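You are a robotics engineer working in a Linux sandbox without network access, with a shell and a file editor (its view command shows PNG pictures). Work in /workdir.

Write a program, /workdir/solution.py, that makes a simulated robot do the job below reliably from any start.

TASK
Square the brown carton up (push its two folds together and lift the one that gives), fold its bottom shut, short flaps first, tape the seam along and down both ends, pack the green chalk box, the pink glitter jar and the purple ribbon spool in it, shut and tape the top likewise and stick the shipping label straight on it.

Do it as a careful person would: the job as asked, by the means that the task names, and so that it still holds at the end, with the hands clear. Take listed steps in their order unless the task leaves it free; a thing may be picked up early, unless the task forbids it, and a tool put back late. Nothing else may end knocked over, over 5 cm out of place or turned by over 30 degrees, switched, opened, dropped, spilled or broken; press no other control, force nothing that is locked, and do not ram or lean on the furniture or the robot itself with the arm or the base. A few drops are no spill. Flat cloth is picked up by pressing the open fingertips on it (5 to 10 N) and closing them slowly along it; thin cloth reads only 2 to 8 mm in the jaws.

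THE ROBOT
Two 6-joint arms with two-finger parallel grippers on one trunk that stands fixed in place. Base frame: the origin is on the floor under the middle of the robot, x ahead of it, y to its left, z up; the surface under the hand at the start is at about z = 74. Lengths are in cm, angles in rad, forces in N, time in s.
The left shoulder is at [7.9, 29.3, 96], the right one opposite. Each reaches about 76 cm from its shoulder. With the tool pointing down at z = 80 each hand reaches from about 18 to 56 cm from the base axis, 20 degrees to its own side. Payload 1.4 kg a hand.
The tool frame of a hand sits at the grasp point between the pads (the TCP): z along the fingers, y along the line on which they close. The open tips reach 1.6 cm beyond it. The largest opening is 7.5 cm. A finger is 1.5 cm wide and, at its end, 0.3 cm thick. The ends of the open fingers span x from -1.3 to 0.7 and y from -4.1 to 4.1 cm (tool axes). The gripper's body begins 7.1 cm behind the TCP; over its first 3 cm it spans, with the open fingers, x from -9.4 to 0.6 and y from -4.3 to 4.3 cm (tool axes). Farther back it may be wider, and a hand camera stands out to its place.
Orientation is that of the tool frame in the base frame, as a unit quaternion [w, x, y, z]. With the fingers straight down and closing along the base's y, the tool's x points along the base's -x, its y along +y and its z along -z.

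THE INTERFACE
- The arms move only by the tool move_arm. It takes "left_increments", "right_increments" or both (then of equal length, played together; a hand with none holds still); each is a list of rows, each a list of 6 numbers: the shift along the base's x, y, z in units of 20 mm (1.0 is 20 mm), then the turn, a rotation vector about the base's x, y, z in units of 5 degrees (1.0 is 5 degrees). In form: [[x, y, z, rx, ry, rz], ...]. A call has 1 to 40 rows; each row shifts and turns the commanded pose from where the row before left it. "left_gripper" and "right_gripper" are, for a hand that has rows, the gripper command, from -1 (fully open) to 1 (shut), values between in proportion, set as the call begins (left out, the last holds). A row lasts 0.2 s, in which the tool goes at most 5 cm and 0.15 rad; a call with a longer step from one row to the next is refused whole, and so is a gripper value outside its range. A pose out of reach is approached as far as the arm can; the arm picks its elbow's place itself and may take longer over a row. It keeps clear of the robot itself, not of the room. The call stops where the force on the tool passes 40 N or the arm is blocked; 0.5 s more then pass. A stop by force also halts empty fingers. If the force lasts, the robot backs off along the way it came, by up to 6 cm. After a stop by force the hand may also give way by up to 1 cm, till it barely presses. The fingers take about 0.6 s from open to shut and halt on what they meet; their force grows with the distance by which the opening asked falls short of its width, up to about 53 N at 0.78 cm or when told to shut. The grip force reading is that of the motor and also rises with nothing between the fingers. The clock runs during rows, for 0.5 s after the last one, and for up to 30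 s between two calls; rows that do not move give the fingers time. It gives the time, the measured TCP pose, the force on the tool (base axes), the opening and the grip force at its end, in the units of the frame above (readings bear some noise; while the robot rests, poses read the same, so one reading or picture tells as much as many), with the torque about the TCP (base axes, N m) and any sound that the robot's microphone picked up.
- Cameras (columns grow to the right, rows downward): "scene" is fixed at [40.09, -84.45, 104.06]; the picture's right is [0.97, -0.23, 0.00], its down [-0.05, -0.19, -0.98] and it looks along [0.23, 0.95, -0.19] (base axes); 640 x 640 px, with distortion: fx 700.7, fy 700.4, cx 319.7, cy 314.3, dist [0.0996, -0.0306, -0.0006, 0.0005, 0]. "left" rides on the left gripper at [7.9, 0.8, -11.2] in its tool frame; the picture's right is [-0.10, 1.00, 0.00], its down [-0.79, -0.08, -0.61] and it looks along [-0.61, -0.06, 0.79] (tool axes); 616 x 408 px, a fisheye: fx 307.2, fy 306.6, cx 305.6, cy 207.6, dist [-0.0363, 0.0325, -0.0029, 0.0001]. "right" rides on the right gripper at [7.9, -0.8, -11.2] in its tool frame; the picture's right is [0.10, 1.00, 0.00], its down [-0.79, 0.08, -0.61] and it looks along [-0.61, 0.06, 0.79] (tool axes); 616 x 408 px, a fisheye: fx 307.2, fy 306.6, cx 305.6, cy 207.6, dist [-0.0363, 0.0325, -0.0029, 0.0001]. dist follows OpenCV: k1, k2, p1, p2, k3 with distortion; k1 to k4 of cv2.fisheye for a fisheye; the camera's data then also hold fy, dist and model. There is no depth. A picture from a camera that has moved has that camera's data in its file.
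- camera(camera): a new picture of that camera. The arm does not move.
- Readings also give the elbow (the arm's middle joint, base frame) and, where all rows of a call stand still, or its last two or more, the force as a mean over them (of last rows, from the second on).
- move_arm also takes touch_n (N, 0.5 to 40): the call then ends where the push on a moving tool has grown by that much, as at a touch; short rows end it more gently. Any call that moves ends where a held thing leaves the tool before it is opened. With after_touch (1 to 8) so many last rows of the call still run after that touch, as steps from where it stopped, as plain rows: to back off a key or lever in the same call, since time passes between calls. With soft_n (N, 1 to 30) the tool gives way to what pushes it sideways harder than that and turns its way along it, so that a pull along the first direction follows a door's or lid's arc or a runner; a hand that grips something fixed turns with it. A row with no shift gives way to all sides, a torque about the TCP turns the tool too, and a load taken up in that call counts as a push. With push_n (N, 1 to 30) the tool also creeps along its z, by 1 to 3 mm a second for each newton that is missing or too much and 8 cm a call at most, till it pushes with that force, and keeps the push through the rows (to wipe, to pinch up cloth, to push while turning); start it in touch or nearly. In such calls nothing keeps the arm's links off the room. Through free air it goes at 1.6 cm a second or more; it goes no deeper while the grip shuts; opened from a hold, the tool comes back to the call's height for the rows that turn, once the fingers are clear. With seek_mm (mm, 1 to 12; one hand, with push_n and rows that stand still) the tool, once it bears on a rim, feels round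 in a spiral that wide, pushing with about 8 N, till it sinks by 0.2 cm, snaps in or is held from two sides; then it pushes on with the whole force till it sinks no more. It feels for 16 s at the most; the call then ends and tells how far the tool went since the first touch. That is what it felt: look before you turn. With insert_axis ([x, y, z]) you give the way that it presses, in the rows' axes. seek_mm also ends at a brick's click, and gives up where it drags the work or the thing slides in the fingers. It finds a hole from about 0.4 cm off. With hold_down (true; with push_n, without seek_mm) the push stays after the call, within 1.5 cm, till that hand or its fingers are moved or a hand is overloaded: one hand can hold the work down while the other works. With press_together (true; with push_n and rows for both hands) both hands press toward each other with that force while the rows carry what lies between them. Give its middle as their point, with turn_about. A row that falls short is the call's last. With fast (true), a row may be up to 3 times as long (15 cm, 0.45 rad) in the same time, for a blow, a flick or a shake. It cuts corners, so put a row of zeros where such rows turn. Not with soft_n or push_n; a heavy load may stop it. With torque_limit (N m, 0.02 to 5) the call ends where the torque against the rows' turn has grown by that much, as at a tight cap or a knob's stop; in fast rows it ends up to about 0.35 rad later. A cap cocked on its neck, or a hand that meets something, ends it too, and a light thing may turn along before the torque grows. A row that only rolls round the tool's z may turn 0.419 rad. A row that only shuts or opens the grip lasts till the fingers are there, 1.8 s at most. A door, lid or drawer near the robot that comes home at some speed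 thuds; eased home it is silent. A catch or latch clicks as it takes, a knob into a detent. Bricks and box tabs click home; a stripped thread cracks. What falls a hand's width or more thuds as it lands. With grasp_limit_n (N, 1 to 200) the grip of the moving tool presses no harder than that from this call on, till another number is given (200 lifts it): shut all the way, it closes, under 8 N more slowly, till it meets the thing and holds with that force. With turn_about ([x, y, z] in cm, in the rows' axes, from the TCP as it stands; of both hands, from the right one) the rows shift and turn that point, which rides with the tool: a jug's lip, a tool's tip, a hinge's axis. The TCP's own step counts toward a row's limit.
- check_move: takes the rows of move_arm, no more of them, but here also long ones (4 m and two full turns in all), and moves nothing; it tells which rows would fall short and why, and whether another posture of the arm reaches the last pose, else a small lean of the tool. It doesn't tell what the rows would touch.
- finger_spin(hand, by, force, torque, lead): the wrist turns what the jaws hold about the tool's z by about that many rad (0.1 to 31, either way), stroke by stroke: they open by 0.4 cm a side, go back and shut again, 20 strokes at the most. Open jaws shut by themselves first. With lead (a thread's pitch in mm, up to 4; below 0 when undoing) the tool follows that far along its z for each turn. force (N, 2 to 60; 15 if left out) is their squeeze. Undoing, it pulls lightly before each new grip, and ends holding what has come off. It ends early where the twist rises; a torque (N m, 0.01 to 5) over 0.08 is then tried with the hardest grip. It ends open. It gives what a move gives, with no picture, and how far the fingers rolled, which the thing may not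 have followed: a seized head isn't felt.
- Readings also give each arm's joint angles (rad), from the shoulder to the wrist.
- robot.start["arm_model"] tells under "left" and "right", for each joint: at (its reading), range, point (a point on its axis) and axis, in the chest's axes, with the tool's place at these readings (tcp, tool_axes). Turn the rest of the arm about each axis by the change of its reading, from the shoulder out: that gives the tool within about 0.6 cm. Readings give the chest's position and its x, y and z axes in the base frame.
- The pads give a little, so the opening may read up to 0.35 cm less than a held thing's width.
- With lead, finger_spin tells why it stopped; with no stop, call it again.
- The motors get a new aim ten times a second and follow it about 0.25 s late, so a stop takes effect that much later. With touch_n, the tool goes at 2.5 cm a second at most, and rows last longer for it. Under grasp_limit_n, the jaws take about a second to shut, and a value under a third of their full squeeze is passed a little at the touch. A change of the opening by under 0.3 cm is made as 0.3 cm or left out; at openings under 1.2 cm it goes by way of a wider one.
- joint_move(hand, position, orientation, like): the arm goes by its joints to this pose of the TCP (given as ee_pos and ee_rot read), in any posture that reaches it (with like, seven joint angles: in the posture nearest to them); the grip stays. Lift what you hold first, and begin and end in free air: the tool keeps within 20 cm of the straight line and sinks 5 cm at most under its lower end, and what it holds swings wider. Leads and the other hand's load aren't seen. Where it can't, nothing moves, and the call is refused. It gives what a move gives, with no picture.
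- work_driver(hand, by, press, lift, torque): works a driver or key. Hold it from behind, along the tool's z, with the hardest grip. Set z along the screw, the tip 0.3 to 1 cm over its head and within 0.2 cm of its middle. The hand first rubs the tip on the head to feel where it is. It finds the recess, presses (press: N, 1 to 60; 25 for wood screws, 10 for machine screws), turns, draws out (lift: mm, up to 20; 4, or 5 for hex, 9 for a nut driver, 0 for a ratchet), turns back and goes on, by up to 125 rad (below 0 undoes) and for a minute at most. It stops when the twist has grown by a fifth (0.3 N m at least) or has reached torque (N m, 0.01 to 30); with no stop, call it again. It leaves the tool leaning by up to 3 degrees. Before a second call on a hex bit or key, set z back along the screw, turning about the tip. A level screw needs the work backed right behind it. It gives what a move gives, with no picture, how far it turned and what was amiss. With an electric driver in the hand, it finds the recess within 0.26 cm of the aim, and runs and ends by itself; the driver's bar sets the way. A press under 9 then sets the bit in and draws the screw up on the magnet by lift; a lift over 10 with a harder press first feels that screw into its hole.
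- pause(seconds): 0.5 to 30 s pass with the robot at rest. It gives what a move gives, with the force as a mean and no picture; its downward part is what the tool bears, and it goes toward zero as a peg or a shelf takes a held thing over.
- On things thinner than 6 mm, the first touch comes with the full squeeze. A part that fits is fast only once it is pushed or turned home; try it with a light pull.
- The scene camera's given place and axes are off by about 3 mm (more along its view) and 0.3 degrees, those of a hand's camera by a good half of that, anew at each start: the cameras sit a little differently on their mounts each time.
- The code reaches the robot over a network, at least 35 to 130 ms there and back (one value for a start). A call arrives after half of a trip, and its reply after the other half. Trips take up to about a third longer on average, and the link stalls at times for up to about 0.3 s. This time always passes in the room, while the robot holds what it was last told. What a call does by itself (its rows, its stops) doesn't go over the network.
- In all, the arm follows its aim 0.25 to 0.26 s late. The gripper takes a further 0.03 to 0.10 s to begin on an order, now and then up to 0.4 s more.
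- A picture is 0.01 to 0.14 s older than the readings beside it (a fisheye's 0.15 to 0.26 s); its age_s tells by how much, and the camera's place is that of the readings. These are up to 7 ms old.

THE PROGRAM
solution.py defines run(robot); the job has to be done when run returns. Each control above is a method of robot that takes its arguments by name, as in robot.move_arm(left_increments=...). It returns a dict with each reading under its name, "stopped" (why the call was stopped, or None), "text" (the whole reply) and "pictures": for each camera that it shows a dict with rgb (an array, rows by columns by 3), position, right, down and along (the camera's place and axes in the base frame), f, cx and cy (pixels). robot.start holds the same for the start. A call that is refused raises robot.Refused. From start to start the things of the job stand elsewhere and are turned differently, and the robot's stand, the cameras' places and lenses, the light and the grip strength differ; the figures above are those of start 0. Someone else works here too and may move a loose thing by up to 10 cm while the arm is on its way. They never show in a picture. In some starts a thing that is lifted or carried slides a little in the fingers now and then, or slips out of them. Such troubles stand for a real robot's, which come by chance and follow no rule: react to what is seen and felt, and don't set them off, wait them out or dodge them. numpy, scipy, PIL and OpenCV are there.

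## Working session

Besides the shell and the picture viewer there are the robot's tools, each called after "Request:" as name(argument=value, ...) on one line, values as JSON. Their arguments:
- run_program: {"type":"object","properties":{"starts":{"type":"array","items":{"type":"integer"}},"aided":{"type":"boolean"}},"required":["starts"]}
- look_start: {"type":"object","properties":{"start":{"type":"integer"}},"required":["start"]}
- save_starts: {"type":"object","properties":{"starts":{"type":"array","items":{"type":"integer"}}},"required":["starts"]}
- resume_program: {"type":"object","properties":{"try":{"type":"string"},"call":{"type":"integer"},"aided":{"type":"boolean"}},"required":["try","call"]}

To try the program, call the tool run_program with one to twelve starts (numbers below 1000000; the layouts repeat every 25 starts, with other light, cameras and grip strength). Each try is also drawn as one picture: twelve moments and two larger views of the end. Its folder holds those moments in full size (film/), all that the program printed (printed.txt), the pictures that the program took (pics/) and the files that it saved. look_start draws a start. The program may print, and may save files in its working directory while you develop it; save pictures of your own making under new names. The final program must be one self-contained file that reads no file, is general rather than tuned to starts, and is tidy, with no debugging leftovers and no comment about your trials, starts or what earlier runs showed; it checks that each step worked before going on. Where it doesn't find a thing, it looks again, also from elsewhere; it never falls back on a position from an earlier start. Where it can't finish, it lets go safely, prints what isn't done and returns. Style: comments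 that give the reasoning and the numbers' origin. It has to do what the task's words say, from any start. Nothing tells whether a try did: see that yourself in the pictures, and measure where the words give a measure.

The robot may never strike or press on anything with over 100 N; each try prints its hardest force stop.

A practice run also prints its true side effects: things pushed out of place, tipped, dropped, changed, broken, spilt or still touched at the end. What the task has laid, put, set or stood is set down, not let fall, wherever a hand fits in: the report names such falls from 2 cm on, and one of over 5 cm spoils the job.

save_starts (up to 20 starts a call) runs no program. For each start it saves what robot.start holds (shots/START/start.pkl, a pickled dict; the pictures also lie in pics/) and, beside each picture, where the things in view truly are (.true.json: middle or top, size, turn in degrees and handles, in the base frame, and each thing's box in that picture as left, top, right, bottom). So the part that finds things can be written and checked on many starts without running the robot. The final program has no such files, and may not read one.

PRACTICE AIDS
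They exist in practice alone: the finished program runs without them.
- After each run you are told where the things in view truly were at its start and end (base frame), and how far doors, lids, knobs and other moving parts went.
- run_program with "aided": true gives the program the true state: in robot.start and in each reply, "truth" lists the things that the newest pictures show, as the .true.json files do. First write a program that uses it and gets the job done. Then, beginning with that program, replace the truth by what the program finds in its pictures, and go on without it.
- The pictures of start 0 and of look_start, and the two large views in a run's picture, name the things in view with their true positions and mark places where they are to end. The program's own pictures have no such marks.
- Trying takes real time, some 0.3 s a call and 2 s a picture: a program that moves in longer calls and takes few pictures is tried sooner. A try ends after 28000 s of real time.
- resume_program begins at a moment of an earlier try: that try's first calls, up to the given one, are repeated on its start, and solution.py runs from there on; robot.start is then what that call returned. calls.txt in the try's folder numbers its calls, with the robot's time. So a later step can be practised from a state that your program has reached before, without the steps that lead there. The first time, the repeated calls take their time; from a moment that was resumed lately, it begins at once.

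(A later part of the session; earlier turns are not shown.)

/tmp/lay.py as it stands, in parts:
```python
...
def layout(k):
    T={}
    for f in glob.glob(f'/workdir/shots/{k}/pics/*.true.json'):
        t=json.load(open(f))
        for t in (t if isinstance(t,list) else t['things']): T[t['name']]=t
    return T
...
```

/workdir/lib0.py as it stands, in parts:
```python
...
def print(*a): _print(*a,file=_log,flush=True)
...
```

```bash
cd /workdir; cat src/80_plan.py src/90_main.py src/dev.py; cat tools/dev.py
```

```text
# ---------------------------------------------------------------- where to work
# Each stage needs both arms in certain poses round the carton. Its place is chosen so that these
# are in easy reach and clear of the feeder and the leaflet; loose things in the way are moved.

def dots(block):
    """A block as points, for measuring its distance from other blocks."""
    pose, half = block
    points = np.array(list(product(*[np.linspace(-h, h, int(h / 2) + 2) for h in half])))
    return np.column_stack([pose(points), np.zeros(len(points))])


def on_table(rig, points):
    """How far the outermost of the points is inside the table's edges."""
    return (TABLE_HALF - np.abs(rig.things["table"].inv()(points)[:, :2])).min()


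def judge(rig, tools, solids):
    """For tools (side, pose, the hand's balls) and solid blocks: how well they fit in, as for ease
    but less a little for each loose thing in the way, and the balls that they take up."""
    margin = 10 * min(rig.margin(side, pose) for side, pose, _ in tools)
    if margin < 0:
        return margin - 9, None
    arms = np.vstack([arm_balls(side, inverse(side, pose)[0], hand)[:-4] for side, pose, hand in tools])
    swept = np.vstack([arms, *map(dots, solids)])
    room = min(to_block(arms, *FIXED["stand"]), *(to_block(swept, *rig.room[name]) for name in ("feeder", "leaflet")))
    crowd = sum(to_block(swept, *rig.room[name]) < 1.5 for name in ("gun", *ITEMS) if name in rig.room)
    return min(margin, room / 2, 1.2) - 0.08 * crowd, swept


def choose(what, options):
    """options: (score, balls, place). The best place and its balls."""
    score, swept, place = max(options, key=lambda option: option[0], default=(0, None, None))
    if swept is None:
        raise Trouble(f"there is no room to {what}")
    note("  place to", what, numbers_of(place), score)  # DEV
    return place, swept


def work_needs(place):
    hand, tools, carton = hand_balls(4), [], Carton(place)
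    with_gun = np.vstack([hand, placed(WORK_GRIP.inv(), GUN_BALLS)])
    for carton.lying, carton.sealed in ((False, False), (True, True)):
        tools += [(side, pose @ pivot_grip(side, out), hand) for side in SIDES for pose in turning_way(carton, place)[::3] for out in (0, 3)]
    for carton.lying, carton.sealed in ((False, False), (False, True)):
        lid = carton.lid()
        tools += [(side, lid @ short_flap_tool(side, angle)[0], hand) for side in SIDES for angle in (0, 150)]
        tools += [("left", lid @ pose, hand) for pose in (*[long_flap_tool(g, a) for g in (1, -1) for a in (0, 76)], BRACE, holding_tool(0))]
        tools += [("right", lid @ gun_tool(*at), with_gun) for at in ((-15, TAIL, -10), (-AT_WALL, 1, -10), (AT_WALL, TAIL, 55), (15, 3, 27))]
    tools += [("left", lid @ label_tool(x, LABEL_Y, 1, -1), hand) for x in (3, 8)] + [("right", lid @ thumb(3.5, 0), hand)]
    return tools, [(place + 9 * Z, vec(HALF[0], 12, 9))]


def choose_work(rig):
    """The seam points at the left arm, at about 130 degrees: only then do gun and left hand pass each other."""
    options = []
    for x, y, yaw in product(np.arange(43, 54, 1.5), np.arange(-20, -7, 1.5), (127, 131, 135)):
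        place = flat(x, y, yaw)
        score, swept = judge(rig, *work_needs(place))
        overhang = max(0, 0.5 - on_table(rig, place(cuboid(-HALF, HALF))))
        options.append((score - 0.3 * overhang - 0.02 * np.hypot(x - 47, y + 13) - 0.01 * abs(yaw - 131), swept, place))
    return choose("fold and tape", options)


def choose_packing(rig, work):
    options, hand = [], hand_balls(6)
    for x, y, yaw in product(range(36, 52, 2), range(-12, 5, 2), range(30, 80, 10)):
        place = flat(x, y, yaw)
        tools = [("left", place @ pose + h * Z, hand) for pose in PACKED.values() for h in (0, 11)]
        way = [work.toward(place, t) for t in (0, 0.33, 0.67, 1)]
        if min(rig.margin(*tool[:2]) for tool in tools) > 0:
            grip = max(flap_grips(), key=lambda grip: min(rig.margin("right", pose @ grip + 17.4 * Z) for pose in way[::3]))
            tools += [("right", pose @ grip + 17.4 * Z, hand) for pose in way]
            score, swept = judge(rig, tools, [(pose + 8.7 * Z, vec(*HALF[:2], 8.7)) for pose in way])
            overhang = max(0, 2.5 - on_table(rig, place(cuboid(-HALF, HALF) / 2)))
            options.append((score - 0.3 * overhang - 0.01 * np.hypot(x - 42, y + 4) - 0.003 * abs(yaw - 50), swept, place))
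    return choose("pack", options)


def squaring_needs(place):
    tools = [("left", place @ fold_tool("left", FOLD + out, up), hand_balls(0)) for out, up in ((0, 0), (4, 1), (8, 10))]
    tools += [("right", place @ rising_fold(angle), hand_balls(3)) for angle in (-1, 45, 90, 125)]
    return tools, [block_at("flat carton", place), (place @ Pose((12, 0, 11)), vec(14, 12.1, 3.5))]


def choose_squaring(rig, work):
    """The raised fold must be on the robot's right; the less the carton has to be slid, the better."""
    now, options = rig.things["flat carton"], []
    for place in [now] + [flat(*n) for n in product(range(42, 56, 3), range(-31, -6, 3), range(70, 126, 11))]:
        tools, solids = squaring_needs(place)
        if on_table(rig, place(np.array([X, -X]) * (FOLD + 1))) > 2 and place.R[1, 0] > 0.8:
            score, swept = judge(rig, tools, solids + [block_at("flat carton", now.toward(place, t)) for t in (0.33, 0.67)])
            slide = np.linalg.norm(place.p - now.p) + 10 * np.linalg.norm(log(place.R @ now.R.T))
            options.append((score - 0.01 * slide - 0.15 * (place is not now), swept, place))
    # Of these the best from which the carton can be stood up.
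    fit_for = []
    for score, swept, place in sorted(options, key=lambda option: -option[0]):
        if swept is None or score < max([option[0] for option in fit_for], default=-9):
            break
        way = standing_way(rig, place @ Pose((6.8, 0, HALF[1])), work)
        if way:
            stand_score, more = judge(rig, [(way[0], pose, hand_balls(6)) for pose in way[1][::4]], [])
            fit_for.append((score + min(0, stand_score - 0.5), swept if more is None else np.vstack([swept, more]), place))
    return choose("square the carton", fit_for)


def choose_gun_place(rig, swept, grips):
    """Where the gun lies clear of swept and can be taken in those grips."""
    options = []
    for x, y, yaw in product(range(38, 62, 3), range(-70, -42, 3), range(0, 100, 12)):
        place = flat(x, y, yaw) @ Pose(-BLOCKS["gun"][0].p * (1, 1, 0))
        score, more = judge(rig, [("right", place @ grip + h * Z, hand_balls(6)) for grip in grips for h in (0, 5)], [block_at("gun", place)])
        if more is not None:
            support = on_table(rig, place(np.array([(0, 0, 0), (-10.5, 11.7, 0), (-21, 3.4, 0)]))) - 1
            score = min(score, to_block(swept, *block_at("gun", place)) / 2, support)
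            options.append((score - 0.005 * np.linalg.norm(place.p - rig.things["gun"].p), more, place))
    return choose("lay the gun", options)[0]


def clear_item(rig, name, swept):
    """Moves a thing till it is out of the way and the left hand can take it for packing. Where
    only the right hand reaches it, that one first brings it nearer."""
    def settled(pose):
        return to_block(swept, *block_at(name, pose)) > 1.5 and handiest(rig, "left", name, pose, PACKING_LEANS)[0] > 0.6

    def places(side, grip, final):
        for x, y in sorted(product(range(26, 62, 2), range(-24, 46, 2)), key=lambda at: np.hypot(at[0] - 38, at[1] - 24)):
            spot = vec(x, y, TABLE + 1.5, ITEMS[name][0] / 2)[None]
            if on_table(rig, spot[:, :3]) > spot[0, 3] + 1.5 and not (final and to_balls(swept, spot) < 2.5) \
                    and min(to_block(spot, *block) for block in rig.room.values()) > 3:
                for pose in (flat(x, y, yaw) for yaw in range(0, 360, 20)):
                    if grip_ease(rig, side, name, pose @ grip) > 0.6 and (
                            settled(pose) if final else handiest(rig, "left", name, pose, MOVING_LEANS)[0] > 0.6):
                        yield pose

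    for _ in range(4):
        before = rig.things[name]
        if settled(before):
            return
        side = "left" if handiest(rig, "left", name, before, MOVING_LEANS)[0] > 0.3 else "right"
        grip = take_item(rig, side, name, MOVING_LEANS)
        place = next(places(side, grip, True), None) or next(places(side, grip, False), rig.things[name])
        note("  moves", name, side, numbers_of(before), numbers_of(place))  # DEV
        set_down(rig, side, place)
    raise Trouble(f"found no place for the {name}")


# ---------------------------------------------------------------- the job
# Each step looks at what is there and does what is still missing, so it can be taken again.

class Job:
    def __init__(self, rig):
        self.rig, self.carton, self.gun_home = rig, None, None

    def look_round(self):
        survey(self.rig)
        self.gun_home = self.rig.things["gun"]

    def make_room(self):
        rig = self.rig
        self.work, working = choose_work(rig)
        self.packing, packing = choose_packing(rig, self.work)
        self.squaring, squaring = choose_squaring(rig, self.work)
        self.swept = np.vstack([working, packing])
        self.stage = choose_gun_place(rig, self.swept, (CARRY_GRIP, WORK_GRIP))
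        everything = np.vstack([self.swept, squaring, dots(rig.room["flat carton"])])
        # The nearest things first: they may bar the way to the others.
        for name in sorted(ITEMS, key=lambda name: np.hypot(*(rig.things[name].p[:2] - (6, 30)))):
            clear_item(rig, name, everything)
        if to_block(squaring, *rig.room["gun"]) < 1.5:
            move_gun(rig, choose_gun_place(rig, everything, [CARRY_GRIP]))

    def square(self):
        rig = self.rig
        if "flat carton" in rig.room:
            for _ in range(5):
                if alike(measure_flat(rig), self.squaring, 1.8, 6):
                    break
                drag_flat(rig, self.squaring)
            else:
                raise Trouble("the flat carton does not slide into place")
            self.carton = square_up(rig)
        see_carton(rig, self.carton)

    def stand(self):
        if self.carton.lying:
            stand_up(self.rig, self.carton, self.work)
            see_carton(self.rig, self.carton)

    def fold(self):
        rig, carton = self.rig, self.carton
        for _ in range(9):
            if carton.flaps[2:].max() < 20 and not alike(carton.place, self.work, 2.5, 7):
                carry_carton(rig, carton, self.work)
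            elif carton.flaps[:2].min() < 60:
                fold_short(rig, carton)
            elif carton.flaps[2:].min() < 25:
                crease_long(rig, carton, -1 if carton.flaps[3] < 25 else 1)
            else:
                return
            see_carton(rig, carton)
        raise Trouble("the flaps do not stay folded")

    def tape(self):
        rig, carton = self.rig, self.carton
        park(rig, "left")
        move_gun(rig, self.stage)
        take_gun(rig, WORK_GRIP)
        tape_seam(rig, carton)
        lay_gun(rig, self.stage)
        views = see_carton(rig, carton)
        dump_views(f'tape{int(carton.sealed)}.pkl', views, carton=carton)  # DEV

    def turn_over(self):
        rig, carton = self.rig, self.carton
        for _ in range(5):
            if carton.sealed and not carton.lying:
                return
            # After its first quarter turn its middle lies 3 cm beyond the work place, to end there.
            quarter_turn(rig, carton, self.work if carton.lying else self.work @ Pose(-3 * Y))
            see_carton(rig, carton)
        raise Trouble("the carton does not turn over")

    def pack(self):
        rig, carton = self.rig, self.carton
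        for name in ITEMS:
            if name in rig.things:
                for _ in range(3):
                    if not alike(carton.place, self.packing, 2.5, 8):
                        carry_carton(rig, carton, self.packing)
                        see_carton(rig, carton)
                pack_item(rig, name, carton)
                see_carton(rig, carton)

    def label(self):
        take_label(self.rig)
        stick_label(self.rig, self.carton)
        views = see_carton(self.rig, self.carton)
        dump_views('labelled.pkl', views, carton=self.carton)  # DEV

    def tidy(self):
        park(self.rig, "left")
        move_gun(self.rig, self.gun_home)
        park(self.rig, "right")


STEPS = [("find the things", Job.look_round), ("make room", Job.make_room), ("square the carton", Job.square),
         ("stand it up", Job.stand), ("fold its bottom", Job.fold), ("tape its bottom", Job.tape),
         ("turn it over", Job.turn_over), ("pack it", Job.pack), ("fold its top", Job.fold), ("tape its top", Job.tape),
         ("stick the label on", Job.label), ("put the gun back", Job.tidy)]


# ======================= development hooks (not in the final program)
import pickle, base64, time, traceback
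np.set_printoptions(precision=1, suppress=True, linewidth=200)
_log = open('log.txt', 'w')
def note(*a): print(*[round(float(x), 2) if isinstance(x, (float, np.floating)) else x for x in a], file=_log, flush=True)
f1 = lambda v: ' '.join('%.1f' % x for x in v)
f0 = lambda v: '(' + ' '.join('%d' % round(x) for x in v) + ')'
class Counted:
    def __init__(s, robot, n=0): s.r = robot; s.n = n; s.start = robot.start; s.Refused = robot.Refused; s.truth = {}; s.ever = {}; s.see(robot.start)
    def see(s, r):
        if r.get('truth'):
            s.truth = {t['name'].replace('brown carton ', ''): t for t in r['truth']}; s.ever.update(s.truth)
    def __getattr__(s, k):
        f = getattr(s.r, k)
        def g(**kw):
            r = f(**kw); s.n += 1; s.see(r); return r
        return g
_send = Rig.send
def _send2(self, told, gaps=None, **o):
    try: _send(self, told, gaps, **o)
    except Halted as e: note('  STOP', self.robot.n, str(e)[:140]); raise
    finally:
        snd = [str(v) for k, v in self.reply.items() if 'sound' in k or 'hear' in k]
        if snd and set(snd[0].split(', ')) != {'rip'}: note('  SOUND', self.robot.n, snd)
Rig.send = _send2
_play = Rig.play
def _play2(self, paths, *a, **o):
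    for s, P in paths.items():
        q, m = min((self.arms[s].joints(p) for p in P), key=lambda x: x[1])
        if m < 0.01: note('  !! margin', self.robot.n, s, m, q)
    return _play(self, paths, *a, **o)
Rig.play = _play2
def st(rig, tag='', *sides):
    for s in sides or SIDES:
        w = rig.where(s)
        note(f'#{rig.robot.n} {tag} {s[0]} tip', f1(w(TIP)), 'lag', f1(rig.lag(s)), f0(np.degrees(log(w.R @ rig.aim(s).R.T))), 'F', f0(rig.reply[s + '_wrist_force']), 'g', rig.gap(s))
def flapstr(T):
    g = lambda n: '%d' % round(T[n]['now']) if n in T else '-'
    wall = next((T[n]['now'] if n != 'back wall' else 180 - T[n]['now'] for n in ('left wall', 'right wall', 'back wall') if n in T), None)
    return f'wall {wall} B ' + ','.join(g(f'{n} bottom flap') for n in ('left', 'right', 'front', 'back')) + ' T ' + ','.join(g(f'{n} top flap') for n in ('left', 'right', 'front', 'back'))
def angles_(rig): note('     ', flapstr(rig.robot.truth))
def checkpoint(name, job):
    rig = job.rig; robot, reply = rig.robot, rig.reply; rig.robot = None; rig.reply = {k: v for k, v in reply.items() if k != 'pictures'}
    pickle.dump((robot.n, _plain((job, OFFSET.copy(), robot.ever))), open(f'ckpt_{name}.pkl', 'wb')); rig.robot, rig.reply = robot, reply
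    note('CKPT', name, robot.n, reply['clock'])
def _plain(o):
    if type(o).__module__ not in ('builtins', 'numpy') and hasattr(o, '__dict__'): return ('__obj__', type(o).__name__, _plain(o.__dict__))
    if isinstance(o, dict): return {k: _plain(v) for k, v in o.items()}
    if isinstance(o, (list, tuple)): return type(o)(_plain(v) for v in o)
    return o
def _rich(o):
    if isinstance(o, tuple) and len(o) == 3 and isinstance(o[0], str) and o[0] == '__obj__':
        x = object.__new__(globals()[o[1]]); x.__dict__.update(_rich(o[2])); return x
    if isinstance(o, dict): return {k: _rich(v) for k, v in o.items()}
    if isinstance(o, (list, tuple)): return type(o)(_rich(v) for v in o)
    return o
def restore(robot):
    n, o = pickle.loads(base64.b64decode(CKPT)); job, OFFSET[:], ever = _rich(o)
    job.rig.robot = Counted(robot, n); job.rig.robot.ever = {**ever, **job.rig.robot.ever}
    return job
def true_flat(T):
    if 'back wall' not in T: return None
    t = T['back wall']; u = unit(vec(*t['centre'][:2], 0) - vec(*t['pivot'][:2], 0))
    return flat(*(vec(*t['pivot']) + 17 * u)[:2], heading(u))
def showflat(rig, tag=''):
    t = true_flat(rig.robot.ever)
    if t: note(f'  #{rig.robot.n} flat', numbers_of(rig.things['flat carton']), 'err', numbers_of((t + OFFSET).inv() @ rig.things['flat carton']), tag)
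def dump_views(path, views, **more):
    pickle.dump(([{**{k: _plain(x) for k, x in v.__dict__.items() if k not in ('arm','tints','light','chroma')}, 'side': v.arm and v.arm.side} for v in views], _plain(more)), open(path, 'wb'))
def load_views(path, arms=None):
    L, more = pickle.load(open(path, 'rb')); out = []
    for d in L:
        v = object.__new__(View); v.__dict__.update(_rich(d)); v.arm = v.side and (arms[v.side] if arms else Arm(v.side)); v.tints = {}; g = v.grey; v.balance(g); out.append(v)
    return out, _rich(more)
PIV={'front bottom flap':(0,-7.15,-5.1),'back bottom flap':(0,7.15,-5.1),'front top flap':(0,-7.15,5.1),'back top flap':(0,7.15,5.1),
     'right bottom flap':(-10.17,0,-4.7),'left bottom flap':(10.17,0,-4.7),'right top flap':(-10.17,0,4.7),'left top flap':(10.17,0,4.7)}
OFFSET=vec(0,0,0)
def true_box(rig):
    T=rig.robot.truth; k=[n for n in PIV if n in T]; A=[PIV[n] for n in k]; B=[T[n]['pivot'] for n in k]
    for n,p in (('brown carton',(0,-7.15,0)),('back wall',(0,7.15,0)),('right wall',(-10.17,0,0)),('left wall',(10.17,0,0))):
        if n in T: A.append(p); B.append(T[n]['centre'])
    A,B=np.array(A,float),np.array(B,float)
    if len(A)<3 or np.linalg.svd(A-A.mean(0))[1][1]<1: return Pose()
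    wall = next((T[n]['now'] if n != 'back wall' else 180 - T[n]['now'] for n in ('left wall', 'right wall', 'back wall') if n in T), 90)
    A=np.column_stack([A[:,0]+A[:,1]*cosd(wall)*-1,A[:,1]*sind(wall),A[:,2]])
    R=Rotation.align_vectors(B-B.mean(0),A-A.mean(0))[0].as_matrix()
    return Pose(B.mean(0)-R@A.mean(0)+OFFSET,R)
def showbox(rig,tag=''):
    if not rig.robot.truth: return
    b=true_box(rig); note(f'  #{rig.robot.n} {tag} box',f1(b.p),'yaw %.0f'%heading(b.R[:,0]),'z',f0(b.R[:,2]*10),flapstr(rig.robot.truth))
def compare(rig,carton,quality,views):
    b=true_box(rig); m=carton.middle()
    note(f'  #{rig.robot.n} SEE',f1(numbers_of(carton.place)),'LS'[not carton.lying],'sh %.0f'%carton.shear,f0(carton.flaps),'q %.2f'%quality,
         *(('| err',f1(m.inv()(b.p)),'%.0f'%wrap(heading(b.R[:,0])-heading(m.R[:,0]),180),flapstr(rig.robot.truth)) if rig.robot.truth else ()))
    dump_views(f'see_{rig.robot.n}.pkl',views,carton=carton,truth=rig.robot.truth)
NAMES={'chalk box':'green chalk box','glitter jar':'pink glitter jar','ribbon spool':'purple ribbon spool'}
def showitem(rig,name,side='left'):
    t=rig.robot.truth.get(NAMES[name])
    if t: note('   ',name,'in box',f1(true_box(rig).inv()(vec(*t['centre'])+OFFSET)+5.2*Z),'tilt',t.get('tilt'),'in hand',f1(rig.where(side).inv()(vec(*t['centre'])+OFFSET)))
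def showgun(rig,grip):
    t=rig.robot.truth.get('blue tape gun')
    if t: g=rig.where('right')@grip.inv(); note('    gun centre off',f1(g.inv()(vec(*t['centre'])+OFFSET)-(-14.15,5.05,2.9)),'yaw',t['yaw'],'tilt',t['tilt'])
def showlabel(rig,L):
    t=rig.robot.truth.get('shipping label')
    if t: note(f'  #{rig.robot.n}','label',f1(L.inv()(vec(*t['centre'])+OFFSET)),'yaw',wrap(t['yaw']+90-heading(L.R[:,0]),180),t['tilt'],t['foot_top_z'])
def steps(job, first, last):
    for k in range(first, last):
        note('=====', k, STEPS[k][0]); STEPS[k][1](job)
        if k == 0 and true_flat(job.rig.robot.ever):
            OFFSET[:] = job.rig.things['flat carton'].p - true_flat(job.rig.robot.ever).p; note('offset', OFFSET)
        checkpoint(str(k + 1), job)
def run(robot):
    try: experiment(robot)
    except Exception as e: note('TROUBLE', str(e)[:150], [f'{f.name}:{f.line[:50]}' for f in traceback.extract_tb(e.__traceback__)[3:] if f.name not in ('play','_play2','_send2','send','go')])
import os,sys,glob,pickle,json
sys.path.insert(0,'/workdir/tools')
_c=os.getcwd(); os.chdir('/tmp')
for _f in sorted(glob.glob('/workdir/src/[0-9]*.py'))+['/workdir/src/dev.py']: exec(compile(open(_f).read(),_f,'exec'))
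os.chdir(_c); _log=sys.stdout
import camlib as cl
from mont import mont
def ortho(v, frame, xr, yr, z=0, s=30, step=2):
    xs = np.arange(xr[0], xr[1], 1 / s); ys = np.arange(yr[1], yr[0], -1 / s); gx, gy = np.meshgrid(xs, ys)
    px = v.project(frame(np.column_stack([gx.ravel(), gy.ravel(), np.full(gx.size, z)]))).astype(np.float32).reshape(*gx.shape, 2)
    im = cv2.remap(np.ascontiguousarray(v.rgb), px[..., 0], px[..., 1], cv2.INTER_CUBIC)
    if step:
        for x in range(int(np.ceil(xr[0] / step)) * step, int(xr[1]) + 1, step):
            c = int((x - xr[0]) * s); cv2.putText(im, str(x), (c + 2, 12), 0, 0.4, (255, 255, 0))
            for y in range(int(np.ceil(yr[0] / step)) * step, int(yr[1]) + 1, step):
                r = int((yr[1] - y) * s); cv2.circle(im, (c, r), 1, (0, 255, 0), -1); cv2.putText(im, str(y), (2, r), 0, 0.4, (255, 255, 0))
    return im
def save(im, name='a'): cv2.imwrite(f'/workdir/view/{name}.png', np.ascontiguousarray(im[..., ::-1]))
def gamma(im, g=0.6): return (255 * (im / 255.0) ** g).astype(np.uint8)
def overlay(patch, parts, size=300):
    k=size/patch.size; im=cv2.resize(cv2.remap(np.ascontiguousarray(patch.view.rgb),patch.source,None,cv2.INTER_CUBIC),(size,size),interpolation=cv2.INTER_CUBIC); im=gamma(im,0.8)
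    hid=cv2.resize(cv2.remap(patch.view.hidden,patch.source,None,cv2.INTER_NEAREST),(size,size)); im[hid>0,2]=np.minimum(255,im[hid>0,2].astype(int)+60)
    for pts,c in parts:
        l=(pts-patch.pose.p)@patch.pose.R; px=(l[:,:2]/np.maximum(l[:,2:],2)*patch.focal+patch.size/2+0.5)*k-0.5
        cv2.polylines(im,[cv2.convexHull((16*px).astype(np.int32))],True,(0,255,255) if c else (255,255,0),1,cv2.LINE_AA,4)
    return im
def grid(ims,cols):
    ims=list(ims)+[ims[0]*0]*(-len(ims)%cols); return np.vstack([np.hstack(ims[i:i+cols]) for i in range(0,len(ims),cols)])
def tint_im(patch,c,size=300):
    t=cv2.resize(patch.tint(c),(size,size)); return np.dstack([(127+127*t).astype(np.uint8)]*3)
class StartRobot:
    def __init__(s,k): s.start=pickle.load(open(f'/workdir/shots/{k}/start.pkl','rb'))
    def camera(s,camera): return s.start
```

```bash
cd /workdir; cat tools/lay.py; cat exp.py; cat tools/last.sh; ls runs | tail -12; ls runs/066_start1 /tmp/cal_*
```

```text
import json,glob
def layout(k):
    T={}
    for f in glob.glob(f'/workdir/shots/{k}/pics/*.true.json'):
        t=json.load(open(f))
        for t in (t if isinstance(t,list) else t['things']): T[t['name']]=t
    return T
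if __name__=='__main__':
  for k in range(25):
    T=layout(k)
    g=lambda n: ' '.join('%d'%round(v) for v in T[n]['centre'][:2]+[T[n].get('yaw')]) if n in T else None
    print(k,'C',g('brown carton'),'|G',g('blue tape gun'),'|F',g('label feeder'),'|ch',g('green chalk box'),'|j',g('pink glitter jar'),'|s',g('purple ribbon spool'),[n for n in T if 'carton' not in n and n not in('blue tape gun','label feeder','green chalk box','pink glitter jar','purple ribbon spool','shipping label')])
def experiment(robot):
    t=time.time()
    rig=Rig(Counted(robot))
    carton,views=survey(rig)
    dump_views('survey.pkl',views,carton=carton,truth=rig.robot.ever)
    checkpoint('raw',rig,carton=carton)
    note(time.time()-t)
#!/bin/bash
# prints the log of the newest run(s)
for d in $(ls -d /workdir/runs/* | sort | tail -${1:-1}); do echo $d; cat $d/log.txt; done
062_start8
063_start8
064_start8
065_start8
066_start0
066_start1
066_start11
066_start16
066_start18
066_start19
066_start24
066_start6
/tmp/cal_066_1.pkl
/tmp/cal_066_11.pkl
/tmp/cal_066_16.pkl
/tmp/cal_066_18.pkl
/tmp/cal_066_19.pkl
/tmp/cal_066_24.pkl
/tmp/cal_066_6.pkl

runs/066_start1:
calls.txt
ckpt_raw.pkl
film
film.png
log.txt
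pics
printed.txt
solution.py
survey.pkl
```

```bash
cd /workdir; python3 tools/lay.py | cut -c1-170; python3 - <<'E'
import sys; sys.path.insert(0,'tools')
from lay import layout
T=layout(3)
for n,t in T.items(): print(n,{k:v for k,v in t.items() if k not in('name','box')})
E
```

```text
0 C 56 -10 -179 |G None |F 62 18 -90 |ch 38 12 -21 |j 42 25 -174 |s 50 12 71 []
1 C 48 -21 11 |G 58 -40 12 |F None |ch 39 -4 11 |j 46 6 -141 |s 58 2 102 []
2 C 49 -12 -75 |G None |F None |ch 67 2 -16 |j 50 10 68 |s 53 23 -170 []
3 C 42 -13 -56 |G None |F None |ch 45 31 19 |j 52 7 -33 |s 39 5 -56 []
4 C 44 -12 -110 |G None |F 57 18 -90 |ch 52 4 -89 |j 29 22 65 |s 60 7 -165 []
5 C 48 -24 -59 |G None |F None |ch 44 6 -108 |j 60 12 -144 |s 59 -4 -135 []
6 C 46 -15 -60 |G None |F 52 20 -107 |ch 31 1 -85 |j 45 3 -121 |s 39 14 -69 []
7 C 48 -13 -67 |G None |F 65 21 -54 |ch 42 16 45 |j 43 3 72 |s 55 35 -176 []
8 C 47 -15 -90 |G None |F 62 12 -90 |ch 43 24 86 |j 36 15 -156 |s 65 2 -24 []
9 C 50 -19 -76 |G None |F None |ch 48 -1 -62 |j 51 20 153 |s 51 11 125 []
10 C 49 -19 -106 |G None |F None |ch 49 9 -13 |j 36 13 70 |s 43 21 109 ['leaflet']
11 C 51 -30 -106 |G None |F None |ch 47 2 97 |j 38 -6 -144 |s 56 16 -109 []
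12 C 52 -14 -72 |G None |F None |ch 42 5 95 |j 57 10 72 |s 50 10 -180 []
13 C 49 -6 -96 |G None |F 59 28 -70 |ch 40 16 -33 |j 53 13 92 |s 38 30 -95 []
14 C 41 -16 -72 |G None |F None |ch 34 16 -81 |j 36 3 148 |s 44 8 171 []
15 C 54 -19 -120 |G None |F None |ch 34 -4 -125 |j 35 11 -30 |s 43 7 -120 []
16 C 49 -19 -25 |G None |F 61 25 -99 |ch 48 7 154 |j 43 20 144 |s 61 -4 5 []
17 C None |G None |F 62 18 -90 |ch 35 25 -21 |j 50 23 -36 |s 46 7 -54 []
18 C 50 -15 -56 |G None |F 61 7 -64 |ch 47 19 -120 |j 35 -3 104 |s 47 3 -156 []
19 C 37 -6 -87 |G None |F None |ch 42 11 -14 |j 36 21 -18 |s 32 32 57 []
20 C None |G None |F None |ch 47 19 -159 |j 50 29 -31 |s 35 8 68 []
21 C 49 -13 -99 |G 56 -48 7 |F 68 4 -64 |ch 37 5 36 |j 32 -6 153 |s 51 7 -62 []
22 C 52 -22 -109 |G None |F None |ch 35 1 178 |j 45 6 76 |s 50 -5 -148 []
23 C 46 -13 -94 |G None |F None |ch 36 13 -142 |j 52 18 -58 |s 58 0 105 []
24 C 48 -33 -116 |G None |F 53 10 -99 |ch 38 1 -18 |j 54 -16 64 |s 36 17 -109 []
brown carton {'centre': [41.6, -13.3, 74.2], 'size': [20.0, 10.1, 0.4], 'yaw': -56.0, 'tilt': 0, 'foot_top_z': [74.0, 74.3]}
green chalk box {'centre': [45.4, 30.8, 75.2], 'size': [8.8, 5.2, 2.4], 'yaw': 19.0, 'tilt': 0, 'foot_top_z': [74.0, 76.4]}
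brown carton inside {'top': [37.9, -15.9, 81.3], 'size': [18.8, 12.8], 'yaw': -56.0}
pink glitter jar {'centre': [52.0, 6.7, 75.8], 'size': [4.6, 4.6, 3.6], 'yaw': -33.0, 'tilt': 0, 'foot_top_z': [74.0, 77.6]}
purple ribbon spool {'centre': [39.3, 5.1, 75.4], 'size': [5.2, 5.2, 2.8], 'yaw': -56.0, 'tilt': 0, 'foot_top_z': [74.0, 76.8]}
shipping label {'centre': [60.6, 17.9, 81.5], 'size': [6.2, 10.0, 0.0], 'yaw': -83.0, 'tilt': 0, 'foot_top_z': [81.4, 81.6]}
brown carton left bottom flap {'centre': [33.1, -15.5, 74.8], 'handles': [[32.1, -18.9, 74.9]], 'moves': 'turns', 'axis': [0.57, -0.82, 0.03], 'pivot': [36.0, -13.5, 74.8], 'now': 0.0, 'shut_open': [90.0, 0.0]}
brown carton front bottom flap {'centre': [34.5, -18.2, 74.2], 'handles': [[30.4, -17.1, 74.2]], 'moves': 'turns', 'axis': [-0.57, 0.82, 0.0], 'pivot': [37.4, -16.2, 74.2], 'now': 0.0, 'shut_open': [90.0, 0.0]}
brown carton left wall {'centre': [39.9, -10.9, 74.8], 'moves': 'turns', 'axis': [-0.82, -0.57, 0.0], 'pivot': [43.8, -16.6, 74.9], 'now': 2.0, 'shut_open': [90.0, 0.0]}
brown carton left top flap {'centre': [46.7, -6.2, 74.8], 'handles': [[48.9, -4.6, 74.8]], 'moves': 'turns', 'axis': [-0.57, 0.82, -0.03], 'pivot': [43.7, -8.2, 74.8], 'now': 0.0, 'shut_open': [90.0, 0.0]}
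brown carton back bottom flap {'centre': [42.4, -29.8, 75.1], 'handles': [[41.9, -34.0, 75.1]], 'moves': 'turns', 'axis': [0.57, -0.82, 0.0], 'pivot': [45.3, -27.7, 75.1], 'now': 0.0, 'shut_open': [90.0, 0.0]}
brown carton front top flap {'centre': [48.7, -8.5, 74.2], 'handles': [[50.9, -6.9, 74.2]], 'moves': 'turns', 'axis': [0.57, -0.82, 0.0], 'pivot': [45.7, -10.5, 74.2], 'now': 0.0, 'shut_open': [90.0, 0.0]}
brown carton back wall {'centre': [49.5, -24.9, 75.1], 'moves': 'turns', 'axis': [-0.82, -0.57, 0.0], 'pivot': [55.1, -33.1, 74.9], 'now': 178.0, 'shut_open': [90.0, 0.0]}
brown carton right bottom flap {'centre': [44.4, -32.0, 74.4], 'handles': [[40.9, -31.7, 74.3]], 'moves': 'turns', 'axis': [-0.57, 0.82, -0.03], 'pivot': [47.3, -30.0, 74.4], 'now': -0.0, 'shut_open': [90.0, 0.0]}
brown carton right wall {'centre': [51.2, -27.4, 74.4], 'moves': 'turns', 'axis': [-0.82, -0.57, 0.0], 'pivot': [47.2, -21.6, 74.3], 'now': 2.0, 'shut_open': [90.0, 0.0]}
brown carton back top flap {'centre': [56.6, -20.0, 75.1], 'handles': [[58.9, -18.4, 75.1]], 'moves': 'turns', 'axis': [-0.57, 0.82, 0.0], 'pivot': [53.7, -22.0, 75.1], 'now': 0.0, 'shut_open': [90.0, 0.0]}
```

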